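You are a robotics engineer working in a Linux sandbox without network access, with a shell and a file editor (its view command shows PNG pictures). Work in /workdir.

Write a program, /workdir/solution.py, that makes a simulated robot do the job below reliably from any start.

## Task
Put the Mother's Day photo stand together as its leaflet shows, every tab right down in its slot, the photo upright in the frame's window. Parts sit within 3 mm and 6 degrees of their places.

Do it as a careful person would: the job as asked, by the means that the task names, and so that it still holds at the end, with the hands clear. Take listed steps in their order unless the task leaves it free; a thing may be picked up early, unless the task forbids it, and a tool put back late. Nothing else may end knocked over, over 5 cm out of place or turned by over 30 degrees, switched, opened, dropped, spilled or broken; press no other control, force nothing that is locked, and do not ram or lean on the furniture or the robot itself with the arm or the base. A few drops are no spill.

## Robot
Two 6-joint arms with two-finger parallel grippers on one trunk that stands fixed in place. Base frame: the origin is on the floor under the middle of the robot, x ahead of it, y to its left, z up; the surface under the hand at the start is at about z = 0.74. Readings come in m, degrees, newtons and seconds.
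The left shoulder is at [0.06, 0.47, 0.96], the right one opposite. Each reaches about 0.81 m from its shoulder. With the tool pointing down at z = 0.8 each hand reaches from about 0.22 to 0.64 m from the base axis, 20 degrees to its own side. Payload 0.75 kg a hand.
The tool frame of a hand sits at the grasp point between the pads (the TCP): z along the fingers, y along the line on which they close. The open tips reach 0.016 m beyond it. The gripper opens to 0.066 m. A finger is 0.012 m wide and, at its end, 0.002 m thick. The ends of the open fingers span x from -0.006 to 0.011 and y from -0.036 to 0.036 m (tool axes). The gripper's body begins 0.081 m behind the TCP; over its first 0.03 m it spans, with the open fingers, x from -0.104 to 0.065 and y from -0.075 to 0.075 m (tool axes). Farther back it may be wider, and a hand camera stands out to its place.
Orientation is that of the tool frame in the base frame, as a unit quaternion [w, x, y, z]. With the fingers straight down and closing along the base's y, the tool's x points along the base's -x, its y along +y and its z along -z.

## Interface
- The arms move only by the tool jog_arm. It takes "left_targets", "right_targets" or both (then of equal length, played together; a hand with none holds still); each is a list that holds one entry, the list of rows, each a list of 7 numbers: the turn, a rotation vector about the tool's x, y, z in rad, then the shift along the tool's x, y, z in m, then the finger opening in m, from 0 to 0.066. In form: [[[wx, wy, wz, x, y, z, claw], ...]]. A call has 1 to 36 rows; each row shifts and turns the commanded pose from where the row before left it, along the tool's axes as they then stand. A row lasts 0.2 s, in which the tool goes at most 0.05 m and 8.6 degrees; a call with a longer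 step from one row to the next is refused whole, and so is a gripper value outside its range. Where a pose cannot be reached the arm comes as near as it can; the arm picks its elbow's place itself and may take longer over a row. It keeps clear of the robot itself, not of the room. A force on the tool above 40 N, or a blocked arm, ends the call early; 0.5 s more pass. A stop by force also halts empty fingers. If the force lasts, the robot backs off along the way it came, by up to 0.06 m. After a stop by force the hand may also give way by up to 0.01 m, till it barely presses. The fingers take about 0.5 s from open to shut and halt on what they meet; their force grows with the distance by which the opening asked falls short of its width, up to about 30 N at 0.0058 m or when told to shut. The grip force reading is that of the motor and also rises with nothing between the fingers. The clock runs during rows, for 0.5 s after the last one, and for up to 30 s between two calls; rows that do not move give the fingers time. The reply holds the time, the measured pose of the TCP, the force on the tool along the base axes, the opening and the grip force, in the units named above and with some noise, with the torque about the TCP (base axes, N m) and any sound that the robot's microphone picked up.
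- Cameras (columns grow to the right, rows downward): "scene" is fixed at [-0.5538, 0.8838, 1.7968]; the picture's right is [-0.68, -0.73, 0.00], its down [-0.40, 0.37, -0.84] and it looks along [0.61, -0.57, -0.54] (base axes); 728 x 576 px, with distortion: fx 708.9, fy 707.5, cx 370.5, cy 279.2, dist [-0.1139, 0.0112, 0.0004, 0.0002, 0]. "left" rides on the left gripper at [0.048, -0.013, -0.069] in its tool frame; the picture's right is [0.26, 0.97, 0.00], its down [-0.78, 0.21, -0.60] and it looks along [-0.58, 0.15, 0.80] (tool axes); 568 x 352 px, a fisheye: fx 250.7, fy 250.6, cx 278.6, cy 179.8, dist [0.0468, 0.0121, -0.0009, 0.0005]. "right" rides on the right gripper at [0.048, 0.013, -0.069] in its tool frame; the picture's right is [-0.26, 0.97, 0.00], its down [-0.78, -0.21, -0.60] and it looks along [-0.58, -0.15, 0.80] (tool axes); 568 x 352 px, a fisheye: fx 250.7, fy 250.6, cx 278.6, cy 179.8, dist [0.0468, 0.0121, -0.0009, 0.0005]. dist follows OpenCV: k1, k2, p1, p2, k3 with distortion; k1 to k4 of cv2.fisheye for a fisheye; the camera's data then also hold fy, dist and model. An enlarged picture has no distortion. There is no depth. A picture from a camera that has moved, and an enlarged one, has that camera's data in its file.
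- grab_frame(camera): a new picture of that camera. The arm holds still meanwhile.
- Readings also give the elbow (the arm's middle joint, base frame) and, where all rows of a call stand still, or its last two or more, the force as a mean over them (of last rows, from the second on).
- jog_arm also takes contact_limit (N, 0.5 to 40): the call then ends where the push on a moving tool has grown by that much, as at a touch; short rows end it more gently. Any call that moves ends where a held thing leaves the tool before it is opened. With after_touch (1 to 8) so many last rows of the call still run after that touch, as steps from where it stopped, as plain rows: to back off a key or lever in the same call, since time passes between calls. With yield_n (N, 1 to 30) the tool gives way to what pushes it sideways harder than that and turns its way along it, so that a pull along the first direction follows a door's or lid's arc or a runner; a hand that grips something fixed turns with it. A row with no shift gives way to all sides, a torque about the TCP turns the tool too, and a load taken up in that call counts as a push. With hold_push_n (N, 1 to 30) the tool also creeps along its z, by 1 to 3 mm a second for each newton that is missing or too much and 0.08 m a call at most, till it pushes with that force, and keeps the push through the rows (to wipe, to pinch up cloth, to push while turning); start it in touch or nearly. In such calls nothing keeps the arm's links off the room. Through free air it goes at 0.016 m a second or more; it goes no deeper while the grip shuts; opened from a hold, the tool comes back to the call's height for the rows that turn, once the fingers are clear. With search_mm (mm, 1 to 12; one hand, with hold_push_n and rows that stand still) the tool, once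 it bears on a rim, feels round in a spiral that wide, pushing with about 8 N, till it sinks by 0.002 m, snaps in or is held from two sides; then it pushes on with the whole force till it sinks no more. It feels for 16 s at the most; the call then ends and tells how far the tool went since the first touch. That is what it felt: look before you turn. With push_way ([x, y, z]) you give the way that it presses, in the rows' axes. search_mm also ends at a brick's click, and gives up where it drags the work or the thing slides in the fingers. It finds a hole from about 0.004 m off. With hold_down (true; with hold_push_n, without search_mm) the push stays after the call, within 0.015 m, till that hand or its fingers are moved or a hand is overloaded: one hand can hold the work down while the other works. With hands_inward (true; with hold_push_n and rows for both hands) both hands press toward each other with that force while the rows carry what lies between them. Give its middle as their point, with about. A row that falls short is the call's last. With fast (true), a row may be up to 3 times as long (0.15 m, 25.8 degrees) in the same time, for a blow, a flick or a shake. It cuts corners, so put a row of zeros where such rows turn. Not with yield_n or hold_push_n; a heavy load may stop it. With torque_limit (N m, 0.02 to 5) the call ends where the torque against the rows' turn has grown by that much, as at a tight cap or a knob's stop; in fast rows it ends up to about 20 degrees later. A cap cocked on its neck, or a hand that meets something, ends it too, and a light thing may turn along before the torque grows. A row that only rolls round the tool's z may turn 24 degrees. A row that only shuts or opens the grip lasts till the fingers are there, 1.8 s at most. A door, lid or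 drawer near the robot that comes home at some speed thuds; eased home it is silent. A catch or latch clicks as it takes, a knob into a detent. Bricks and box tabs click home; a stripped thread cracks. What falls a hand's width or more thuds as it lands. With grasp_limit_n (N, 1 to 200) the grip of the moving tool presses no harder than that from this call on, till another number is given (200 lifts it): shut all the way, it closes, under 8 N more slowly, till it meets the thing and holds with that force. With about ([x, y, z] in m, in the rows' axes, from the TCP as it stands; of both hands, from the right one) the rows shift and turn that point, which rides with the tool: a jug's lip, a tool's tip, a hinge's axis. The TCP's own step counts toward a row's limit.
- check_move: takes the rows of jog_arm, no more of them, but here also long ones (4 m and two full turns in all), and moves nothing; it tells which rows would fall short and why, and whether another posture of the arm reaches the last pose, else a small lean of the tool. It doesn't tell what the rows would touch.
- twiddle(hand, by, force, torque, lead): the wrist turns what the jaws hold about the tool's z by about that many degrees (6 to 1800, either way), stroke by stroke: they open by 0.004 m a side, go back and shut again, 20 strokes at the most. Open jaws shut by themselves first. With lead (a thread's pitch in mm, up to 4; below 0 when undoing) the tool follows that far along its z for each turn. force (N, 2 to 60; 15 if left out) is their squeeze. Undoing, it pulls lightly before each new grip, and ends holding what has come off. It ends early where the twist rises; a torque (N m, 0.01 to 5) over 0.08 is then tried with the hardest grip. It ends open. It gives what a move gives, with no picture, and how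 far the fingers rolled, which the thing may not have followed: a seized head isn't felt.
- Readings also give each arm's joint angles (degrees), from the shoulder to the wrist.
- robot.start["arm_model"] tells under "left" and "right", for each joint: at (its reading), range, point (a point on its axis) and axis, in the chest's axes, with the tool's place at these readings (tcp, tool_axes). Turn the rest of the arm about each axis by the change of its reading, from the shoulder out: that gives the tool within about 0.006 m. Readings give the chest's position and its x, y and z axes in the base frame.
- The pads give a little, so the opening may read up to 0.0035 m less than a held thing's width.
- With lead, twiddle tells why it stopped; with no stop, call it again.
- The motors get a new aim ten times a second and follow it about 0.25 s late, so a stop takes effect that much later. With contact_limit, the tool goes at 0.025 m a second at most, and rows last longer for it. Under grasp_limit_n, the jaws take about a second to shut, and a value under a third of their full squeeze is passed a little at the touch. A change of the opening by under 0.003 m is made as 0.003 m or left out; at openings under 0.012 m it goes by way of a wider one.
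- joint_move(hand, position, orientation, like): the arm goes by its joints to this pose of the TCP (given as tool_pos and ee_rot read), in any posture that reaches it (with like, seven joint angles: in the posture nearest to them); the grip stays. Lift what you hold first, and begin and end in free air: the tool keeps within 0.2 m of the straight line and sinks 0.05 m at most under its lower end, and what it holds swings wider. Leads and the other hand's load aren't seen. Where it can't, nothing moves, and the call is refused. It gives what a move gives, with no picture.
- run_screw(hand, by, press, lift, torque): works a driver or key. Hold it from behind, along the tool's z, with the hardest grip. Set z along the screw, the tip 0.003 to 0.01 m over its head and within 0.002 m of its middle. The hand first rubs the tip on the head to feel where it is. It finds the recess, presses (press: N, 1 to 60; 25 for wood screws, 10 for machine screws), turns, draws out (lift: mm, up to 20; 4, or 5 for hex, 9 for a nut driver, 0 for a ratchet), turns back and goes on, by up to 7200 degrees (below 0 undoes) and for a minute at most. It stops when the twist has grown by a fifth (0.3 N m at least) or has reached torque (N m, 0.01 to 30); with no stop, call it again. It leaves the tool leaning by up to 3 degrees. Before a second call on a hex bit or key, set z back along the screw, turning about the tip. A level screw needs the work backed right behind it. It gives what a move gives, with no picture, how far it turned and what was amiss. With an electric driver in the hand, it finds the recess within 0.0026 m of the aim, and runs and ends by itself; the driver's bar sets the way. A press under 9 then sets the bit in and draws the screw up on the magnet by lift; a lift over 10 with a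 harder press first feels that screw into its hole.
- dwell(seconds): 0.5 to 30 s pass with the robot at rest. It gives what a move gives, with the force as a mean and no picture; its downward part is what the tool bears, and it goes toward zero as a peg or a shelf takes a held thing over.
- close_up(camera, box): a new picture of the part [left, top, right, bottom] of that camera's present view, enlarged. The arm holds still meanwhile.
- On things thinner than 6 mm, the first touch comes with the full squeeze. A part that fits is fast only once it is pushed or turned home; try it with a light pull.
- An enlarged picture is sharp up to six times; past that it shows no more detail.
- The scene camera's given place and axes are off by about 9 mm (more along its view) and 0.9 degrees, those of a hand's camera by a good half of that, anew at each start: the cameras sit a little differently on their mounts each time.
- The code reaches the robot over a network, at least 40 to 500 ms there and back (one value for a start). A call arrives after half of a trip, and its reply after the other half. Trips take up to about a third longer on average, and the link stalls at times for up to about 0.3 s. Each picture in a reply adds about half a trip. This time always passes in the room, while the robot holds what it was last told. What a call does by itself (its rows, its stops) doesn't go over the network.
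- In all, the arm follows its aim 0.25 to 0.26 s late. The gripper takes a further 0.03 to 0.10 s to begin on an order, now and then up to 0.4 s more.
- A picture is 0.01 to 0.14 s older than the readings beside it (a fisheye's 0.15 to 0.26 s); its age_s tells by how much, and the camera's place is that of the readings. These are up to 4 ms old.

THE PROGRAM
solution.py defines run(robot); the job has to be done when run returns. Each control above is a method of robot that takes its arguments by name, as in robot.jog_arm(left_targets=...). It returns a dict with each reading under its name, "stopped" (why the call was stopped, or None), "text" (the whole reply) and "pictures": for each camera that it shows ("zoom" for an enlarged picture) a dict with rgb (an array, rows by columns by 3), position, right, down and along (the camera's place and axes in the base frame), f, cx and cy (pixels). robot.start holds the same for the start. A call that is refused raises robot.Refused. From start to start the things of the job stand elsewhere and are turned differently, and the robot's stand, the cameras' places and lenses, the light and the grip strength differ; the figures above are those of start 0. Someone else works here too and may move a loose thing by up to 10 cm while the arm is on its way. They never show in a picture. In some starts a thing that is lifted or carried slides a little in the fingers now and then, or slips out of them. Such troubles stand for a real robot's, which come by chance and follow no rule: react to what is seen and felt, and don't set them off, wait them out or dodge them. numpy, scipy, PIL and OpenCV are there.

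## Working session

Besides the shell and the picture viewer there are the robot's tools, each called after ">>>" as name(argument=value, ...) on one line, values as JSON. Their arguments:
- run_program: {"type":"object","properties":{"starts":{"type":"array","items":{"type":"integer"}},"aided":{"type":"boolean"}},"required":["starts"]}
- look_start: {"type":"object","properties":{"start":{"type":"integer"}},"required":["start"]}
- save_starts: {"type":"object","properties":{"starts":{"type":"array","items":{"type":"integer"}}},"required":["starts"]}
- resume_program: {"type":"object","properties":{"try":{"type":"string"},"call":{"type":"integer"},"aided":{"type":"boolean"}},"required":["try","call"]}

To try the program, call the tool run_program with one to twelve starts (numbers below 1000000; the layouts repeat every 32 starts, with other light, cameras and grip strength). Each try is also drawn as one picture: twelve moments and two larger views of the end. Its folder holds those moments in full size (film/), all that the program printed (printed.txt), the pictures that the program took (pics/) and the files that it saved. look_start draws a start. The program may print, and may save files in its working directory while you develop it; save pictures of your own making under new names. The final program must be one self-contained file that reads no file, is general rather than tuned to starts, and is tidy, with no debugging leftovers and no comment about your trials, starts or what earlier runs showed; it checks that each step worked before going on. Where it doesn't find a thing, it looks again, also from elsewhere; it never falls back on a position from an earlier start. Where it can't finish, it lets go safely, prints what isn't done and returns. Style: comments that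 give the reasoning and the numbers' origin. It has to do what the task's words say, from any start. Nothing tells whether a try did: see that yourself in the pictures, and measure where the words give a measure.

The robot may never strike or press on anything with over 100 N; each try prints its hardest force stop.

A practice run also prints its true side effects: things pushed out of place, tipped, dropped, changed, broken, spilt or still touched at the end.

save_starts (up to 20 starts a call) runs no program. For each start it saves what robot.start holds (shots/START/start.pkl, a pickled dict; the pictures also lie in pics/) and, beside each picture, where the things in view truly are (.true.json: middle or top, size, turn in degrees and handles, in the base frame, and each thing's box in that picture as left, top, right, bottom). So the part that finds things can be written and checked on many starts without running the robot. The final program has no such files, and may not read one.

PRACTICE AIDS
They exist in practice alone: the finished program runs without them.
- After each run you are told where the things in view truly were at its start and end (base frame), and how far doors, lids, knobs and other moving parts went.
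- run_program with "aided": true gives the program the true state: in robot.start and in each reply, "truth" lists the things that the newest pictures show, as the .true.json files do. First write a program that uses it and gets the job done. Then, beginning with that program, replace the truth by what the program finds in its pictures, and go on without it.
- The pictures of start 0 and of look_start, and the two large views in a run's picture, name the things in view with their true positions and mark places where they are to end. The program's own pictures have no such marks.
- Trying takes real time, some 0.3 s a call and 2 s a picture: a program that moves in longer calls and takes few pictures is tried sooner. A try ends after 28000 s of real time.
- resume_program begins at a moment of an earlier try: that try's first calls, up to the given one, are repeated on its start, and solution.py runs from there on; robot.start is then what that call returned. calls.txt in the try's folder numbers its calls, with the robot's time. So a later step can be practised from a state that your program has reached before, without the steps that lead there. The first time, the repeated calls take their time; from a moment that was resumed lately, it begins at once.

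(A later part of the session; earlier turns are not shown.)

```bash
cd /workdir && ls -la . src runs
```

```text
.:
total 1720
drwxr-xr-x  8 agent agent    4096 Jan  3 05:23 .
drwxr-xr-x 22 root  root     4096 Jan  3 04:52 ..
-rw-r--r--  1 agent agent    1616 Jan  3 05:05 b1.py
-rw-r--r--  1 agent agent    1041 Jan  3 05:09 b2.py
-rw-r--r--  1 agent agent    2263 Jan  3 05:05 boot.py
-rw-r--r--  1 agent agent    2163 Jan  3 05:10 dev.py
-rw-r--r--  1 agent agent    2345 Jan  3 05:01 k.py
-rw-r--r--  1 agent agent    2910 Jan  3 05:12 kitp.py
-rw-r--r--  1 agent agent    3853 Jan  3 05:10 m1.py
-rw-r--r--  1 agent agent     626 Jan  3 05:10 m2.py
-rw-r--r--  1 agent agent     513 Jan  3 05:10 m3.py
-rw-r--r--  1 agent agent     832 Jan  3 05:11 m4.py
-rw-r--r--  1 agent agent     946 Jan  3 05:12 m5.py
-rw-r--r--  1 agent agent     598 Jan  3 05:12 m6.py
-rw-r--r--  1 agent agent    1085 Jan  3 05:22 m7.py
-rw-r--r--  1 agent agent    1342 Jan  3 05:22 m8.py
-rw-r--r--  1 agent agent     764 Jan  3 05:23 m9.py
-rw-r--r--  1 agent agent     828 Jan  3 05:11 p.pkl
drwxr-xr-x  2 agent agent    4096 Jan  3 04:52 pics
-rw-r--r--  1 agent agent    3322 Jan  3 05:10 poses.pkl
-rw-r--r--  1 agent agent    3322 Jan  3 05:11 poses2.pkl
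-rw-r--r--  1 agent agent    3322 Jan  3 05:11 poses3.pkl
drwxr-xr-x 15 agent agent    4096 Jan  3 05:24 runs
drwxr-xr-x 34 agent agent    4096 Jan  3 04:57 shots
-rw-r--r--  1 agent agent    7417 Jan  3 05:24 solution.py
drwxr-xr-x  2 agent agent    4096 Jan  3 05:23 src
drwxr-xr-x  3 agent agent    4096 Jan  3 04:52 start0
-rw-r--r--  1 agent agent     700 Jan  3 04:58 stitch.py
-rw-r--r--  1 agent agent 1626867 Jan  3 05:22 sysid.pkl
-rw-r--r--  1 agent agent     738 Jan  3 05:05 tools.py
drwxr-xr-x  2 agent agent    4096 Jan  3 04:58 view

runs:
total 60
drwxr-xr-x 15 agent agent 4096 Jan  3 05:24 .
drwxr-xr-x  8 agent agent 4096 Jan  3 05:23 ..
drwxr-xr-x  3 agent agent 4096 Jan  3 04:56 002_start1
drwxr-xr-x  4 agent agent 4096 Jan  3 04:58 004_start2
drwxr-xr-x  4 agent agent 4096 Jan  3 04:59 005_start2
drwxr-xr-x  4 agent agent 4096 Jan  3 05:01 006_start2
drwxr-xr-x  4 agent agent 4096 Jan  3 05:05 007_start7
drwxr-xr-x  4 agent agent 4096 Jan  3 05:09 008_start25
drwxr-xr-x  4 agent agent 4096 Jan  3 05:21 009_start0
drwxr-xr-x  4 agent agent 4096 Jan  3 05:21 009_start11
drwxr-xr-x  4 agent agent 4096 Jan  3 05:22 009_start6
drwxr-xr-x  4 agent agent 4096 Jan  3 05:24 010_start0
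drwxr-xr-x  4 agent agent 4096 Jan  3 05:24 010_start11
drwxr-xr-x  4 agent agent 4096 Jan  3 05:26 011_start0
drwxr-xr-x  4 agent agent 4096 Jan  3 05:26 011_start11

src:
total 68
drwxr-xr-x 2 agent agent  4096 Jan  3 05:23 .
drwxr-xr-x 8 agent agent  4096 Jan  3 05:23 ..
-rw-r--r-- 1 agent agent   853 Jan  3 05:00 e1.py
-rw-r--r-- 1 agent agent  1302 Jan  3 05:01 e2.py
-rw-r--r-- 1 agent agent   921 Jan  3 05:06 e3.py
-rw-r--r-- 1 agent agent  1644 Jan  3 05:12 e4.py
-rw-r--r-- 1 agent agent   993 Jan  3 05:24 e5.py
-rw-r--r-- 1 agent agent  4079 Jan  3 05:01 exp2.py
-rw-r--r-- 1 agent agent   907 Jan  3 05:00 exp_lib.py
-rw-r--r-- 1 agent agent  1438 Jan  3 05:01 kin0.py
-rw-r--r-- 1 agent agent  1712 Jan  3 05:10 p0_head.py
-rw-r--r-- 1 agent agent  5830 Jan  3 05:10 p1_shapes.py
-rw-r--r-- 1 agent agent 15532 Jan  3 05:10 p3_vision.py
```

```bash
cd /workdir && cat src/p0_head.py src/p1_shapes.py
```

```text
"""Puts the Mother's Day photo stand together."""
import itertools

import cv2
import numpy as np
from scipy.optimize import least_squares
from scipy.spatial import ConvexHull
from scipy.spatial.transform import Rotation

MM = 1e-3
DEG = np.pi / 180
X, Y, Z = np.eye(3)


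# ---------------------------------------------------------------- poses

def pose(turn=None, at=(0, 0, 0)):
    """A 4x4 pose from a rotation matrix and a position."""
    out = np.eye(4)
    if turn is not None:
        out[:3, :3] = turn
    out[:3, 3] = at
    return out


def shift(by):
    return pose(None, by)


def rot(vector):
    """The rotation matrix of a rotation vector."""
    return cv2.Rodrigues(np.asarray(vector, float))[0]


def rotvec(turn):
    return Rotation.from_matrix(turn[:3, :3]).as_rotvec()


def motion(step):
    """The pose of a step: a rotation vector, then a shift."""
    return pose(rot(step[:3]), step[3:])


def step_of(frame):
    return np.r_[rotvec(frame), frame[:3, 3]]


def inv(frame):
    return pose(frame[:3, :3].T, -frame[:3, :3].T @ frame[:3, 3])


def apply(frame, points):
    return np.asarray(points) @ frame[:3, :3].T + frame[:3, 3]


def norm(vectors):
    return np.linalg.norm(vectors, axis=-1)


def unit(vectors):
    return vectors / (norm(vectors)[..., None] + 1e-12)


def spread(degrees, mm):
    """The covariance of a step with these standard deviations."""
    return np.diag(np.r_[np.ones(3) * degrees * DEG, np.ones(3) * mm * MM] ** 2)


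def adjoint(frame):
    """Takes a small step given in the frame's axes to the axes that the frame is given in."""
    turn = frame[:3, :3]
    return np.block([[turn, np.zeros((3, 3))], [np.cross(frame[:3, 3], turn.T).T, turn]])


# ---------------------------------------------------------------- shapes

# What the surfaces look like under white light (red, green, blue), read off close-ups.
COLOURS = {
    'unknown': (128, 128, 128), 'mat': (140, 155, 168), 'table': (190, 145, 90), 'wood': (195, 155, 105),
    'mint': (190, 240, 200), 'flutes': (52, 42, 30), 'card': (125, 95, 60), 'teal': (16, 48, 54),
    'paper': (190, 188, 182), 'red': (160, 45, 48), 'pink': (185, 100, 130), 'navy': (28, 26, 44),
    'gold': (150, 110, 35), 'straw': (185, 160, 105), 'soil': (110, 85, 70), 'box': (150, 148, 142),
    'green': (48, 90, 45), 'black': (38, 38, 38)}
PAINT = {name: index for index, name in enumerate(COLOURS)}


class Solid:
    """The convex hull of some points, given in mm. Without a colour it is a hole."""

    def __init__(self, points, colour=None):
        self.points = np.asarray(points, float) * MM
        self.paint = PAINT[colour] if colour else -1
        hull = ConvexHull(self.points)
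        self.planes = hull.equations[np.unique(hull.equations.round(5), axis=0, return_index=True)[1]]
        self.edges = []
        for face, neighbours in enumerate(hull.neighbors):
            for corner, other in enumerate(neighbours):
                normals = hull.equations[[face, other], :3]
                if other > face and normals[0] @ normals[1] < 0.9999:
                    self.edges.append(np.r_[self.points[np.delete(hull.simplices[face], corner)], normals])


def block(xs, ys, zs, colour=None):
    return Solid(list(itertools.product(xs, ys, zs)), colour)


def span(middle, size):
    return middle - size / 2, middle + size / 2


def plate(thickness, outline, colour=None):
    """A convex outline of (y, z) points, drawn out along x."""
    return Solid([(x, y, z) for x in span(0, thickness) for y, z in outline], colour)


def mirrored(half):
    return [(side * y, z) for y, z in half for side in (1, -1)]


def circle(radius, sides):
    """A polygon that runs as far outside the circle as inside it."""
    angles = (np.arange(sides) + 0.5) * 2 * np.pi / sides
    return np.c_[np.cos(angles), np.sin(angles)] * radius * 3 / (1 + 2 * np.cos(np.pi / sides))


def lathe(profile, colour=None, sides=16, x=0, y=0):
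    """A convex profile of (radius, z) points, turned about z."""
    return Solid([(x + u, y + v, z) for radius, z in profile for u, v in circle(radius, sides)], colour)


class Shape:
    """A union of solids less some holes, with points spread along all edges."""

    def __init__(self, *parts, pitch=1.5):
        self.solids = [part for part in parts if part.paint >= 0]
        parts = self.solids + [part for part in parts if part.paint < 0]
        self.planes = np.vstack([part.planes for part in parts])
        self.first = np.cumsum([0] + [len(part.planes) for part in parts])
        self.paints = np.array([solid.paint for solid in self.solids])
        self.corners = np.vstack([solid.points for solid in self.solids])
        self.low, self.high = self.corners.min(0), self.corners.max(0)
        marks = []
        for start, end, *normals in (edge for part in parts for edge in part.edges):
            count = int(np.ceil(norm(end - start) / (pitch * MM)))
            marks += [(start + (end - start) * (i + 0.5) / count, unit(end - start), *normals)
                      for i in range(count)]
        self.marks = np.array(marks)

    def cast(self, origin, rays):
        """Distance, paint and surface normal where each ray first meets the shape."""
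        slope = rays @ self.planes[:, :3].T + 1e-12
        meet = -(self.planes[:, :3] @ origin + self.planes[:, 3]) / slope
        enter = np.maximum.reduceat(np.where(slope < 0, meet, -9), self.first[:-1], axis=1)
        leave = np.minimum.reduceat(np.where(slope > 0, meet, 9), self.first[:-1], axis=1)
        count = len(self.solids)
        depth = enter[:, :count]
        for hole in range(count, enter.shape[1]):
            inside = (enter[:, [hole]] - 1e-6 < depth) & (depth < leave[:, [hole]])
            depth = np.where(inside, leave[:, [hole]], depth)
        depth = np.where((depth > 0) & (depth < leave[:, :count] - 1e-6), depth, 9)
        nearest = depth.min(1)
        face = np.abs(meet - nearest[:, None]).argmin(1)
        facing = -np.sign(slope[np.arange(len(rays)), face])
        return nearest, self.paints[depth.argmin(1)], self.planes[face, :3] * facing[:, None]

    def distance(self, points):
        """A lower bound of each point's distance from the solids."""
        count = len(self.solids)
        planes = self.planes[:self.first[count]]
        return np.maximum.reduceat(points @ planes[:, :3].T + planes[:, 3], self.first[:count], axis=1).min(1)


class Body:
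    """A shape at a pose in the board's frame."""

    def __init__(self, name, shape, at):
        self.name, self.shape, self.pose = name, shape, at


def cast(bodies, origin, rays):
    """Distance (9 for none), paint, normal and body index of what each ray meets."""
    depth, paint = np.full(len(rays), 9.0), np.zeros(len(rays), int)
    normal, owner = np.zeros((len(rays), 3)), np.full(len(rays), -1)
    for index, body in enumerate(bodies):
        start, local = apply(inv(body.pose), origin), rays @ body.pose[:3, :3] + 1e-12
        low, high = (body.shape.low - start) / local, (body.shape.high - start) / local
        enter = np.maximum(np.minimum(low, high).max(1), 0)
        near = np.flatnonzero((enter < np.maximum(low, high).min(1)) & (enter < depth))
        if len(near):
            far, paints, normals = body.shape.cast(start, local[near])
            front = far < depth[near]
            hit = near[front]
            depth[hit], paint[hit], owner[hit] = far[front], paints[front], index
            normal[hit] = normals[front] @ body.pose[:3, :3].T
    return depth, paint, normal, owner
```

```bash
cd /workdir && cat src/p3_vision.py kitp.py
```

```text
# ---------------------------------------------------------------- vision

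def tone(rgb):
    """Brightness and two hue ratios as logarithms, so that exposure and colour cast only add to them."""
    red, green, blue = np.moveaxis(np.log(np.asarray(rgb, np.float32) + 10), -1, 0)
    return np.stack([(red + green + blue) / 3, red - green, blue - green], -1)


TONES = tone(list(COLOURS.values()))


def mismatch(tones, paint):
    """How unlike the paint the tones are, as a sum of squared deviations. Shade changes brightness much
    and hue little."""
    slack = 0.07 + 0.2 * np.abs(TONES[paint]) + 0.08 * (TONES[paint][..., :1] < 4.2)
    slack[..., 0] = 0.6
    return (((tones - TONES[paint]) / slack) ** 2).sum(-1)


class Picture:
    """An image with its lens."""

    def __init__(self, data):
        self.rgb = np.asarray(data['rgb'], np.float32)
        self.focal = np.array([data['f'], data.get('fy', data['f'])])
        self.centre = np.array([data['cx'], data['cy']])
        self.size = np.array(self.rgb.shape[1::-1])
        self.model = data.get('model')
        self.tint = np.zeros(3, np.float32)
        # The lens as a table from the angle off the axis to the radius in the image.
        self.angles = np.linspace(0, 1.5 if self.model != 'radial' else 0.9, 3000)
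        self.radii = self.angles if self.model == 'fisheye' else np.tan(self.angles)
        if self.model:
            terms = data['dist'][:4 if self.model == 'fisheye' else 2]
            self.radii = self.radii * np.polyval([*terms[::-1], 1], self.radii ** 2)

    def project(self, points):
        off = norm(points[..., :2]) + 1e-12
        radius = np.interp(np.arctan2(off, points[..., 2]), self.angles, self.radii, right=50)
        return points[..., :2] * (radius / off)[..., None] * self.focal + self.centre

    def rays(self, pixels):
        flat = (pixels - self.centre) / self.focal
        angle = np.interp(norm(flat), self.radii, self.angles)[..., None]
        return np.concatenate([unit(flat) * np.sin(angle), np.cos(angle)], -1)

    def shows(self, pixels, border=3):
        inside = ((pixels > border) & (pixels < self.size - 1 - border)).all(-1)
        if self.model == 'fisheye':  # black outside a circle of about 280 px
            inside &= norm(pixels - self.centre) < 278 - border
        return inside

    def sample(self, pixels):
        return cv2.remap(self.rgb, pixels.astype(np.float32), None, cv2.INTER_CUBIC,
                         borderMode=cv2.BORDER_REPLICATE).clip(0, 255)

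    def grid(self, step):
        return np.stack(np.meshgrid(*[np.arange(step // 2, n, step) for n in self.size]), -1).astype(float)


class View:
    """Pictures from one camera pose, and the robot's own parts as they stood then."""

    def __init__(self, pictures, at, robot_parts=()):
        self.pictures, self.pose, self.robot_parts = pictures, at, list(robot_parts)

    def cast(self, picture, pixels, bodies):
        return cast(list(bodies) + self.robot_parts, self.pose[:3, 3],
                    picture.rays(pixels.reshape(-1, 2)) @ self.pose[:3, :3].T)

    def balance(self, bodies):
        """Takes each picture's exposure and colour cast from the large, known surfaces."""
        for picture in self.pictures:
            pixels = picture.grid(16)
            paint = self.cast(picture, pixels, bodies)[1]
            known = np.isin(paint, [PAINT['mat'], PAINT['table'], PAINT['mint']]) & picture.shows(pixels).ravel()
            if known.sum() > 30:
                picture.tint = np.median((tone(picture.sample(pixels)).reshape(-1, 3) - TONES[paint])[known], 0)
            else:
                picture.tint = self.pictures[0].tint


class Edges:
    """The edge points of some bodies that a picture should show, and how well the picture matches each of
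    them at every offset across its edge."""

    def __init__(self, view, picture, targets, others, reach, spacing):
        self.view, self.picture, self.reach = view, picture, reach
        self.points, self.along, self.owner = self.outline(targets)
        self.keep(picture.shows(self.pixels()), 'points', 'along', 'owner')
        self.start = self.pixels()
        ahead = picture.project(apply(inv(view.pose), self.points + self.along * 1e-4))
        self.across = unit(ahead - self.start)[:, ::-1] * (1, -1)
        self.paints = np.zeros((len(self.points), 2), int)
        self.score = np.zeros((len(self.points), 2 * reach + 1))
        self.offset = self.score.copy()
        if len(self.points):
            self.thin_out(spacing)
            self.keep_visible(list(targets) + [body for body in others if body not in targets])
        if len(self.points):
            self.match()

    def keep(self, which, *names):
        for name in names or ('points', 'along', 'owner', 'start', 'across', 'paints', 'score', 'offset'):
            setattr(self, name, getattr(self, name)[which])

    def pixels(self, moved=np.eye(4)):
        return self.picture.project(apply(inv(self.view.pose) @ moved, self.points))

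    def outline(self, targets):
        """Silhouette edges, and creases that face the camera."""
        points, along, owner = [], [], []
        for index, body in enumerate(targets):
            at, way, one, two = body.shape.marks.transpose(1, 0, 2)
            sight = apply(inv(body.pose), self.view.pose[:3, 3]) - at
            front = (one * sight).sum(1) > 0, (two * sight).sum(1) > 0
            shown = (front[0] != front[1]) | (front[0] & ((one * two).sum(1) < 0.6))
            points.append(apply(body.pose, at[shown]))
            along.append(way[shown] @ body.pose[:3, :3].T)
            owner += [index] * shown.sum()
        return np.vstack(points), np.vstack(along), np.array(owner, int)

    def thin_out(self, spacing):
        """One point for each stretch of an edge; edges that coincide in the picture count once."""
        steep = np.abs(self.across[:, 0]) > 0.707
        far = norm(self.points - self.view.pose[:3, 3])
        line = (np.cross(self.points, self.along) * np.sign(self.along @ (3.1, 1.7, 1))[:, None] / (0.5 * MM))
        cells = np.c_[np.where(steep, self.start[:, 1], self.start[:, 0]) // spacing, line.round(), steep]
        order = np.argsort(far)
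        self.keep(order[np.unique(cells[order], axis=0, return_index=True)[1]])

    def keep_visible(self, bodies):
        """Looks just past each point on both sides: an edge shows where the two sides differ, nothing hides
        the point, and no other edge runs so close that the two blur into one."""
        steps = np.array([-2.5, -0.6, 0.6, 2.5])[:, None, None]
        depth, paint, normal, _ = (found.reshape(4, len(self.points), *found.shape[1:]) for found in
                                   self.view.cast(self.picture, self.start + steps * self.across, bodies))
        far = norm(self.points - self.view.pose[:3, 3])
        slack = 0.7 * MM + 3 * far / self.picture.focal[0]
        bent = (normal[:-1] * normal[1:]).sum(-1) < 0.6
        differ = (paint[1] != paint[2]) | bent[1]
        exposed = (depth[1:3].min(0) > far - 3 * slack) & (np.abs(depth[1:3] - far).min(0) < slack)
        alone = (paint[0] == paint[1]) & (paint[2] == paint[3])
        self.paints = paint[1:3].T
        self.keep(differ & exposed & alone)

    def profiles(self):
        """The colours along a line across each edge, averaged over a few pixels along the edge."""
        offsets = np.arange(-self.reach - 3, self.reach + 4)
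        line = self.start[:, None] + offsets[:, None] * self.across[:, None]
        ahead = self.across[:, None, ::-1] * (1, -1)
        rgb = np.mean([self.picture.sample(line + step * ahead) for step in (-2, -1, 0, 1, 2)], 0)
        return rgb, self.picture.shows(line[:, 3:-3], 2)

    def match(self):
        rgb, shown = self.profiles()
        light = (rgb / 255) ** GAMMA
        slope = norm(light[:, 3:-1] - light[:, 1:-3])
        contrast = norm(rgb[:, 4:-2] - rgb[:, 2:-4]) / (norm(rgb[:, 3:-3]) + 60)
        tones = tone((rgb[:, 1:] + rgb[:, :-1]) / 2) - self.picture.tint
        score = shown * contrast ** 2 / (contrast ** 2 + 0.05 ** 2)
        for side, paint in zip((tones[:, :-5], tones[:, 5:]), self.paints.T[..., None]):
            score *= np.where(paint > 0, 1 / (1 + (mismatch(side, paint) / 6) ** 2), 0.8)
        self.take_peaks(slope, score)

    def take_peaks(self, response, score):
        """Keeps the score only at the response's peaks, which a parabola places between the pixels."""
        before, here, after = response[:, :-2], response[:, 1:-1], response[:, 2:]
        self.score = score * ((here > before) & (here >= after))
        between = (after - before) / (2 * np.maximum(2 * here - before - after, 1e-9))
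        self.offset = np.arange(-self.reach, self.reach + 1) + between.clip(-0.5, 0.5)

    def shifts(self, moved):
        return ((self.pixels(moved) - self.start) * self.across).sum(1)

    def slopes(self, frame, step):
        """How far each point has gone across its edge after a step in the frame, and the derivative of that."""
        moves = [frame @ motion(step + nudge) @ inv(frame) for nudge in np.r_[np.zeros((1, 6)), np.eye(6) * 1e-5]]
        shifts = np.array([self.shifts(moved) for moved in moves])
        return shifts[0], (shifts[1:] - shifts[0]).T / 1e-5


class Rules(Edges):
    """The same for the thin white lines printed on the mat."""

    def outline(self, targets):
        return *RULES, np.zeros(len(RULES[0]), int) - 1

    def keep_visible(self, bodies):
        paint = self.view.cast(self.picture, self.start + np.array([-5, 5])[:, None, None] * self.across, bodies)[1]
        self.keep((paint.reshape(2, -1) == PAINT['mat']).all(0)
                  & (norm(self.points - self.view.pose[:3, 3]) < self.picture.focal[0] * 1.4 * MM))

    def match(self):
        rgb, shown = self.profiles()
        tones = tone(rgb) - self.picture.tint
        bright = tones[..., 0]
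        ridge = (bright[:, 3:-3] - np.maximum(bright[:, :-6], bright[:, 6:])).clip(0)
        plain = 1 / (1 + (mismatch(tones[:, 3:-3], PAINT['mat']) / 6) ** 2)
        self.take_peaks(2 * bright[:, 2:-2] - bright[:, :-4] - bright[:, 4:],
                        0.7 * shown * plain * ridge ** 3 / (ridge ** 3 + 0.03 ** 3))


GAMMA = 1.0


class Fit:
    """Finds the rigid motion of some bodies that lays their edges on those in the views.

    The motion is sought as a step in `frame` with the covariance `prior`. Afterwards `moved` is that motion
    in the board's frame, `info` the inverse covariance that the pictures alone give the step, and `share`
    the part of the expected edge points that was found."""

    def __init__(self, views, targets, others, frame, prior, rules=False, spacing=7):
        self.views, self.targets, self.others, self.frame = views, targets, others, frame
        self.kinds = [Edges, Rules] if rules else [Edges]
        self.spacing, self.prior = spacing, prior
        self.step, self.info = np.zeros(6), np.zeros((6, 6))
        self.share, self.count, self.found = 0.0, 0, 0.0
        for doubt, widths in ((1, (3, 2, 1.2)), (0, (1.5, 1, 0.7, 0.7))):
            self.gather(doubt)
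            if self.count < 8:
                break
            if doubt:
                self.search()
            for width in widths:
                self.refine(width)

    @property
    def moved(self):
        return self.frame @ motion(self.step) @ inv(self.frame)

    def gather(self, doubt):
        """Collects the edges at the present step, looking as far to their sides as the prior asks."""
        self.origin = self.step.copy()
        targets = [Body(body.name, body.shape, self.moved @ body.pose) for body in self.targets]
        others = [body for body in self.others if body not in self.targets]
        sigma = np.sqrt(np.diag(self.prior))
        self.edges = []
        for view in self.views:
            nearest = min(self.targets, key=lambda body: norm(body.pose[:3, 3] - view.pose[:3, 3]))
            far = max(norm(nearest.pose[:3, 3] - view.pose[:3, 3]), 0.08)
            lever = min(norm(apply(nearest.pose, nearest.shape.corners) - self.frame[:3, 3]).max() / far, 1)
            angle = 2.5 * np.hypot(sigma[:3].max() * lever, sigma[3:].max() / min(far, 0.2))
            for picture, kind in itertools.product(view.pictures, self.kinds):
                reach = int(min(4 + doubt * angle * picture.focal[0], 70))
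                self.edges.append(kind(view, picture, targets, others, reach, self.spacing))
        self.edges = [edges for edges in self.edges if len(edges.points)]
        self.count = sum(len(edges.points) for edges in self.edges)

    def slopes(self, edges):
        """The edges were gathered at the step `origin`; this is how they lie at the present one."""
        return edges.slopes(self.frame @ motion(self.origin), step_of(inv(motion(self.origin)) @ motion(self.step)))

    def search(self):
        """Draws steps from the prior, keeps those that match best and draws again round them, ever closer.
        This gets past neighbouring edges, at which a mere descent would stop."""
        random = np.random.default_rng(0)
        stride = self.count // 350 + 1
        slopes = [self.slopes(edges)[1][::stride] for edges in self.edges]
        root = np.linalg.cholesky(self.prior)
        sway = np.vstack(slopes) @ root
        strength, axes = np.linalg.eigh(sway.T @ sway / len(sway))
        draws = random.normal(size=(2500, 6))
        draws[0] = 0
        for width in np.geomspace(max(np.sqrt(strength.sum()) / 3.5, 1.5), 1.2, 7):
            total = 0
            for edges, slope in zip(self.edges, slopes):
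                gaps = np.subtract.outer(*[np.arange(edges.score.shape[1])] * 2)
                near = np.exp(-gaps ** 2 * 2 / width ** 2)
                table = np.pad((edges.score[::stride] ** 4 @ near) ** 0.25, ((0, 0), (1, 1)))
                index = (draws @ (slope @ root).T + edges.reach + 1.5).clip(0, table.shape[1] - 1).astype(int)
                total = total + table[np.arange(len(slope)), index].sum(1)
            best = draws[np.argsort((draws ** 2).sum(1) * 0.004 - total / len(sway))[:30]]
            scatter = np.minimum(0.5 * width / np.sqrt(strength + 1e-9), 0.5)
            draws = np.r_[best, best.repeat(25, 0) + random.normal(size=(750, 6)) * scatter @ axes.T]
        self.step = root @ best[0]

    def refine(self, width):
        """One Gauss-Newton step toward the nearest good edge of each point."""
        info, pull, self.found = np.zeros((6, 6)), np.zeros(6), 0.0
        for edges in self.edges:
            shifts, slope = self.slopes(edges)
            misses = edges.offset - shifts[:, None]
            scale = max(edges.picture.focal[0] / 500, 1)  # the shapes are no finer in a close-up
            weights = edges.score / (1 + (misses / (width * scale)) ** 2) ** 2
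            pick = np.arange(len(shifts)), weights.argmax(1)
            edges.miss, edges.weight = misses[pick], weights[pick]
            edges.hit = (np.abs(edges.miss) < 1.2 * scale) & (edges.score[pick] > 0.15)
            # Neighbouring points err alike, so each counts as good to a pixel only.
            info += slope.T * edges.weight @ slope / scale ** 2
            pull += slope.T @ (edges.weight * edges.miss) / scale ** 2
            self.found += edges.hit.sum()
        stiffness = np.linalg.inv(self.prior)
        self.step = self.step + np.linalg.solve(info + stiffness, pull - stiffness @ self.step)
        self.info, self.share = info, self.found / self.count

# parametric kit for measuring
P0=dict(ly=56,lp=37,lx=-35,lw=16.5,lt=6.5, fx=8,fy=55,fw=60.5,ft=11, sx=34,sy=55,sw=22.5,st=7.2, dx=22,dy=-60,dw=26.5,dt=7.2, px=-31,py=-87,pw=54.5,pt=24.5,floor=756,
 top=769,rt=763,rt2=767,mz=749,mx=-40,
 r1x=-5,r1y=-265,r1t=30,r1w=200, r2x=-90,r2y=-265,r2t=26,r2w=160,r2p=55,r2r=2.5, r3x=70,r3y=-335,r3t=60,r3w=34, r4x=85,r4y=-235,r4t=34,r4w=80,
 r5x=85,r5y=265,r5t=34,r5w=150, r6x=0,r6y=265,r6t=30,r6w=110, r7x=-85,r7y=265,r7t=30,r7w=120)
def board(p):
    g=lambda k:(span(p[k+'x'],p[k+'t']),span(p[k+'y'],p[k+'w']))
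    I=np.eye(4)
    racks=[Body('rack%d'%i,Shape(block(*g('r%d'%i),(p['mz'],p['rt2' if i==2 else 'rt']),'wood'),*([lathe([(p['r2r'],750),(p['r2r'],p['rt2'])],None,12,p['r2x'],p['r2y']+k*p['r2p']) for k in(-1,0,1)] if i==2 else []),pitch=2.5),I) for i in range(1,8)]
    zz=(p['floor'],p['top'])
    base=Shape(block((-55,55),(-125,125),(p['top']-.02,p['top']),'mint'),block((-55,55),(-125,125),(p['mz'],p['top']-.02),'flutes'),block((-50,50),(-120,120),(750,p['floor']+.01),'card'),
      *[block(span(p['lx'],p['lt']),span(p['ly']+k*p['lp'],p['lw']),zz) for k in(-1,0,1)],block(*g('f'),zz),block(*g('d'),zz),block(*g('p'),zz),block(span(p['sx'],p['sw']),span(p['sy'],p['st']),zz),pitch=2)
    mat=Shape(block(span(p['mx'],340),(-380,380),(p['mz']-.02,p['mz']),'mat'),block(span(p['mx'],340),(-380,380),(740,p['mz']-.02),'card'),pitch=5)
    return [Body('base',base,I),Body('mat',mat,I)]+racks
TABLE=Body('table',Shape(block((-240,600),(-600,700),(710,740),'table'),pitch=500),np.eye(4))
def mkrules(ox=-40,oy=0,z=749):
    a=[(x,y,z) for x in np.arange(-3,4)*50+ox for y in np.arange(-372.5,375,5)]; b=[(x,y,z) for y in np.arange(-7,8)*50+oy for x in np.arange(-202.5,125,5)]
    return np.array(a+b)*MM,np.array([Y]*len(a)+[X]*len(b))
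RULES=mkrules(-40.12,-.17)
def ring(z,x,y): return [(a,b,z) for a in x for b in y]
FINGER=Shape(Solid(ring(16,(-5,5),(0,1.3))+ring(-29,(-18,18),(3,20)),'black'),Solid(ring(-29,(-18,18),(3,20))+ring(-44,(-30,30),(3,26))+ring(-62,(-30,30),(3,26))+ring(-80,(-22,22),(0,24)),'black'))
def fingers(T,w): return [Body('finger',FINGER,T@pose(rot(Z*a))@shift(Y*w/2)) for a in(0,np.pi)]
def rough():
    B=lambda n,x,y,*s:Body(n,Shape(*s),shift(np.array([x,y,763])*MM))
    return [B('frame',85,265,block(span(0,10.6),span(0,113),(0,150),'teal')),B('photo',2,265,block(span(0,2),span(0,80),(0,108),'paper')),
     B('crest',-85,265,block(span(0,10),span(0,90),(0,8),'teal'),plate(7,mirrored([(1,8),(20,25),(15,38)]),'red')),
     B('strut',50,-335,Solid([(x,y,z) for y in(-3.3,3.3) for x,z in[(0,0),(38,0),(8,81),(0,81)]],'card')),
     B('dress',85,-235,plate(7,mirrored([(33,45),(12,105)]),'navy'),plate(7,mirrored([(12,105),(20,145),(5,155)]),'navy'),plate(7,mirrored([(5,0),(5,45)]),'navy'),plate(7,mirrored([(20,0),(20,8)]),'navy')),
     *[B('l',-5,y,plate(6,mirrored([(16,0),(16,28)]),'gold')) for y in(-200,-265,-330)]]
```

```bash
cd /workdir && cat src/exp_lib.py src/kin0.py src/exp2.py src/e5.py m9.py
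```

```text
import numpy as np, pickle, time
from scipy.spatial.transform import Rotation as Rot
def qR(q): return Rot.from_quat([q[1],q[2],q[3],q[0]]).as_matrix()
def Rq(R):
    q=Rot.from_matrix(R).as_quat(); return [float(x) for x in (q[3],q[0],q[1],q[2])]
DOWN=np.diag([-1.,1,-1])
def E(s,a): return Rot.from_euler(s,a,degrees=True).as_matrix()
def pose(R,p):
    T=np.eye(4); T[:3,:3]=R; T[:3,3]=p; return T
class Rec:
    def __init__(s,robot): s.r=robot; s.log=[('start',{},s.strip(robot.start))]; s.start=robot.start; s.Refused=robot.Refused
    def strip(s,r):
        o=dict(r)
        if 'pictures' in o: o['pictures']={k:{a:b for a,b in v.items() if a!='rgb'} for k,v in r['pictures'].items()}
        return o
    def __getattr__(s,n):
        def f(**k):
            r=getattr(s.r,n)(**k); s.log.append((n,k,s.strip(r))); return r
        return f
    def save(s): pickle.dump(s.log,open('log.pkl','wb'))
def rx(a): c,s=np.cos(a),np.sin(a); return np.array([[1,0,0],[0,c,-s],[0,s,c]])
def ry(a): c,s=np.cos(a),np.sin(a); return np.array([[c,0,s],[0,1,0],[-s,0,c]])
def rz(a): c,s=np.cos(a),np.sin(a); return np.array([[c,-s,0],[s,c,0],[0,0,1]])
UP=np.array([0.05955,0,0.3]); FORE=0.3; HAND=0.19974
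SIGN={'left':np.array([-1,1,1,-1,1,-1.]),'right':np.ones(6)}
SH={'left':np.array([.06,.47,.96]),'right':np.array([.06,-.47,.96])}
LO=np.radians([-175,-104,2,-175,-105,-175]); HI=np.radians([175,70,178,175,126,175])
def fk(h,q):
    R1=rz(q[0])@ry(q[1]); R2=R1@ry(q[2]); R=R2@rz(q[3])@ry(q[4])@rz(q[5])
    return pose(R,SH[h]+R1@UP+R2[:,2]*FORE+R[:,2]*HAND)
def elbow(h,q): return SH[h]+rz(q[0])@ry(q[1])@UP
def ik(h,T):
    w=T[:3,3]-T[:3,2]*HAND-SH[h]; L=np.linalg.norm(UP); a0=np.arctan2(UP[0],UP[2])
    d=np.linalg.norm(w)
    if d>L+FORE-.002 or d<.1: return []
    q0=np.arctan2(w[1],w[0]); th=np.arctan2(np.hypot(w[0],w[1]),w[2])
    q1=th-np.arccos((L*L+d*d-FORE**2)/(2*L*d))-a0; q2=np.pi-np.arccos((L*L+FORE**2-d*d)/(2*L*FORE))+a0
    M=(rz(q0)@ry(q1+q2)).T@T[:3,:3]; out=[]
    for s in (1,-1):
        q=np.array([q0,q1,q2,np.arctan2(s*M[1,2],s*M[0,2]),s*np.arccos(np.clip(M[2,2],-1,1)),np.arctan2(s*M[2,1],-s*M[2,0])])
        if (q>LO).all() and (q<HI).all(): out.append(q)
    return out
def joints(h,o): return np.radians(np.delete(o[h+'_joint angles'],2))*SIGN[h]
def tool(h,o): return pose(qR(o[h+'_ee_rot']),o[h+'_tool_pos'])
CAM={'left':pose(np.array([[0.25669,-0.77508,-0.57739],[0.9665,0.20602,0.1531],[0.00028,-0.59734,0.80199]]),[.0482,-.01235,-.0675]),
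'right':pose(np.array([[-0.25682,-0.77505,-0.57736],[0.96646,-0.20603,-0.15331],[-0.00014,-0.59737,0.80197]]),[.04806,.01355,-.0695])}
def boxpts(lo,hi): return np.array(np.meshgrid(*[np.linspace(a,b,max(2,int((b-a)/.015)+1)) for a,b in zip(lo,hi)])).reshape(3,-1).T
GP=np.vstack([boxpts([-.006,-.005,-.03],[.011,.005,.016]),boxpts([-.02,-.03,-.08],[.02,.03,-.03]),boxpts([-.04,-.06,-.2],[.04,.06,-.07]),boxpts([-.104,-.025,-.14],[0,.025,-.08]),boxpts([.03,-.03,-.1],[.066,.03,-.06])])
class X:
    def __init__(s,robot):
        s.r=Rec(robot); s.o=robot.start; s.q={h:joints(h,s.o) for h in SH}; s.w={h:.066 for h in SH}
        s.T={h:pose(DOWN,np.array(s.o[h+'_tool_pos'])+[0,0,.006]) for h in SH}
        for h in SH:
            s.o=s.r.joint_move(hand=h,position=list(map(float,s.T[h][:3,3])),orientation=Rq(DOWN))
            s.q[h]=min(ik(h,s.T[h]) or [s.q[h]],key=lambda q:abs(q-s.q[h]).sum())
        s.th={}
        for t in robot.start['truth']: s.th.setdefault(t['name'],[]).append(t)
    def c(s,n,i=0): return np.array(s.th[n][i]['centre'])
    def free(s,T,m=.02):
        P=GP@T[:3,:3].T+T[:3,3]
        if P[:,2].min()<.767+m*.5: return False
        for n,l in s.th.items():
            for t in l:
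                if 'board' in n or 'rose' in n: continue
                if (abs((P-t['centre'])@E('z',t['yaw']))<np.array(t['size'])/2+m).all(1).any(): return False
        return True
    def rows(s,h,Ts,w=None,**k):
        if w is not None: s.w[h]=w
        for i in range(0,len(Ts),36):
            rows=[]
            for T in Ts[i:i+36]:
                D=np.linalg.inv(s.T[h])@T; s.T[h]=T
                rows.append([*map(float,Rot.from_matrix(D[:3,:3]).as_rotvec()),*map(float,D[:3,3]),float(s.w[h])])
            s.o=s.r.jog_arm(**{h+'_targets':[rows]},**k)
            if s.o['stopped']: print('STOP',s.o['stopped'])
        s.q[h]=min(ik(h,s.T[h]) or [s.q[h]],key=lambda q:abs(q-joints(h,s.o)).sum())
        return s.o
    def mq(s,h,q,**k):
        n=int(abs(q-s.q[h]).sum()/.07)+1
        return s.rows(h,[fk(h,s.q[h]+(q-s.q[h])*(i+1)/n) for i in range(n)]+[fk(h,q)]*2,**k)
    def ml(s,h,T,v=.02,**k):
        T0=s.T[h]; rv=Rot.from_matrix(T0[:3,:3].T@T[:3,:3]).as_rotvec(); d=T[:3,3]-T0[:3,3]
        n=int(max(np.linalg.norm(d)/v,np.linalg.norm(rv)/.12))+1
        return s.rows(h,[pose(T0[:3,:3]@Rot.from_rotvec(rv*(i+1)/n).as_matrix(),T0[:3,3]+d*(i+1)/n) for i in range(n)]+[T]*2,**k)
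    def go(s,h,q):
        def up(q):
            q=q.copy()
            while (GP@fk(h,q)[:3,:3].T+fk(h,q)[:3,3])[:,2].min()<1.02 and q[1]>-.6: q[1]-=.05; 
            return q
        path=lambda a,b: all(s.free(fk(h,a+(b-a)*t),.012) for t in np.linspace(0,1,30))
        if not path(s.q[h],q):
            rng=np.random.default_rng(0)
            for i in range(400):
                a=s.q[h]+np.r_[0,-rng.uniform(.1,.7),rng.uniform(-.2,.5),0,0,0]; b=q+np.r_[0,-rng.uniform(.1,.7),rng.uniform(-.2,.5),0,0,0]
                if path(s.q[h],a) and path(a,b) and path(b,q): break
            else: print('no path'); return False
            s.mq(h,a); s.mq(h,b)
        s.mq(h,q); return True
    def view(s,h,tgt,off,boxes,name=''):
        tgt=np.array(tgt); c=tgt+off; d=-np.array(off)/np.linalg.norm(off); ray=np.array([0,-np.sin(.38),np.cos(.38)])
        R0=Rot.align_vectors([d],[ray])[0].as_matrix(); best=[]
        for a in np.radians(np.arange(0,360,10)):
            T=pose(Rot.from_rotvec(d*a).as_matrix()@R0,c)@np.linalg.inv(CAM[h]); T[:3,:3]=Rot.from_matrix(T[:3,:3]).as_matrix()
            if s.free(T): best+=[(abs(q[3])+.3*abs(q[5])+abs(q[4]-1.2),q) for q in ik(h,T) if q[4]>.35 and q[2]>.6]
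        if not best: print('no view',name); return
        if not s.go(h,min(best,key=lambda b:b[0])[1]): return
        s.r.grab_frame(camera=h); s.r.log[-1][1]['name']=name
        for b in boxes: s.r.close_up(camera=h,box=b)
    def park(s,h): s.go(h,np.radians([-20 if h=='right' else 20,-10,100,0,80,0]))
def run(robot):
    x=X(robot); B=x.c('slotted base'); h='right'; rng=np.random.default_rng(1)
    x.park('left')
    def mark(n): x.r.log[-1][1]['name']=n
    def cmd(qs,n):
        x.rows(h,[fk(h,q) for q in qs]); mark(n); x.r.log[-1][1]['q']=qs[-1]
    q0=ik(h,pose(E('z',90)@E('y',-25)@DOWN,B+[0,-.03,.10]))[0]; x.go(h,q0)
    A=np.radians([1,-4,-2,1.8,2.2,2])
    for nm,prof in (('step',[.5,1,1,1,.5,0]),('big',[.7,1.4,1.4,1.4,.7,0]),('big3',[.7,1.4,2.1,2.1,1.4,.7,0]),('last',[.5,1,1,1,.7,0]),('slow',[.5,1,1,.75,.5,.25,0])):
      for i in range(10):
        q=ik(h,pose(fk(h,q0)[:3,:3],fk(h,q0)[:3,3]+rng.uniform(-.002,.002,3)*(i>2)))[0]
        cmd([q+A*k for k in prof],nm)
        if nm=='step': cmd([q],'rest')
    for j in range(6):
        cmd([q0+A*k for k in [1,1,1,0,0]],'x')
        for k in range(8):
            q=q0.copy(); q[j]-=np.sign(A[j])*np.radians(.1)*(k+1); p=q.copy(); p[j]-=np.sign(A[j])*np.radians([.25,.3,.6,.6,.8,.8][j]); cmd([p,q,q],f'p{j}')
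    x.r.save()
exec(open('m1.py').read())
import k as K,sys
h='right'
def qread(o):
    q0=K.joints(h,o); T=K.tool(h,o)
    f=lambda q:np.r_[(q-q0)/(.03*DEG),(K.fk(h,q)[:3,3]-T[:3,3])/1e-4,rotvec(K.fk(h,q)[:3,:3].T@T[:3,:3])/(.04*DEG),(K.elbow(h,q)-o[h+'_elbow'])/3e-4]
    return least_squares(f,q0).x
for run in sorted(glob.glob(f'runs/{sys.argv[1]}_*')):
    C=[(k['name'],k['q'],qread(o),o) for n,k,o in pickle.load(open(run+'/log.pkl','rb')) if 'q' in k]
    print(run)
    for nm in dict.fromkeys(c[0] for c in C):
        c=[x for x in C if x[0]==nm]; e=np.array([x[2]-x[1] for x in c])/DEG; p=np.array([K.fk(h,x[2])[:3,3]-K.fk(h,x[1])[:3,3] for x in c])/MM
        if nm[0]=='p': print(nm,e[:,int(nm[1])])
        else: print(nm,e.mean(0),e.std(0),p.std(0),p[:3].std(0))
```

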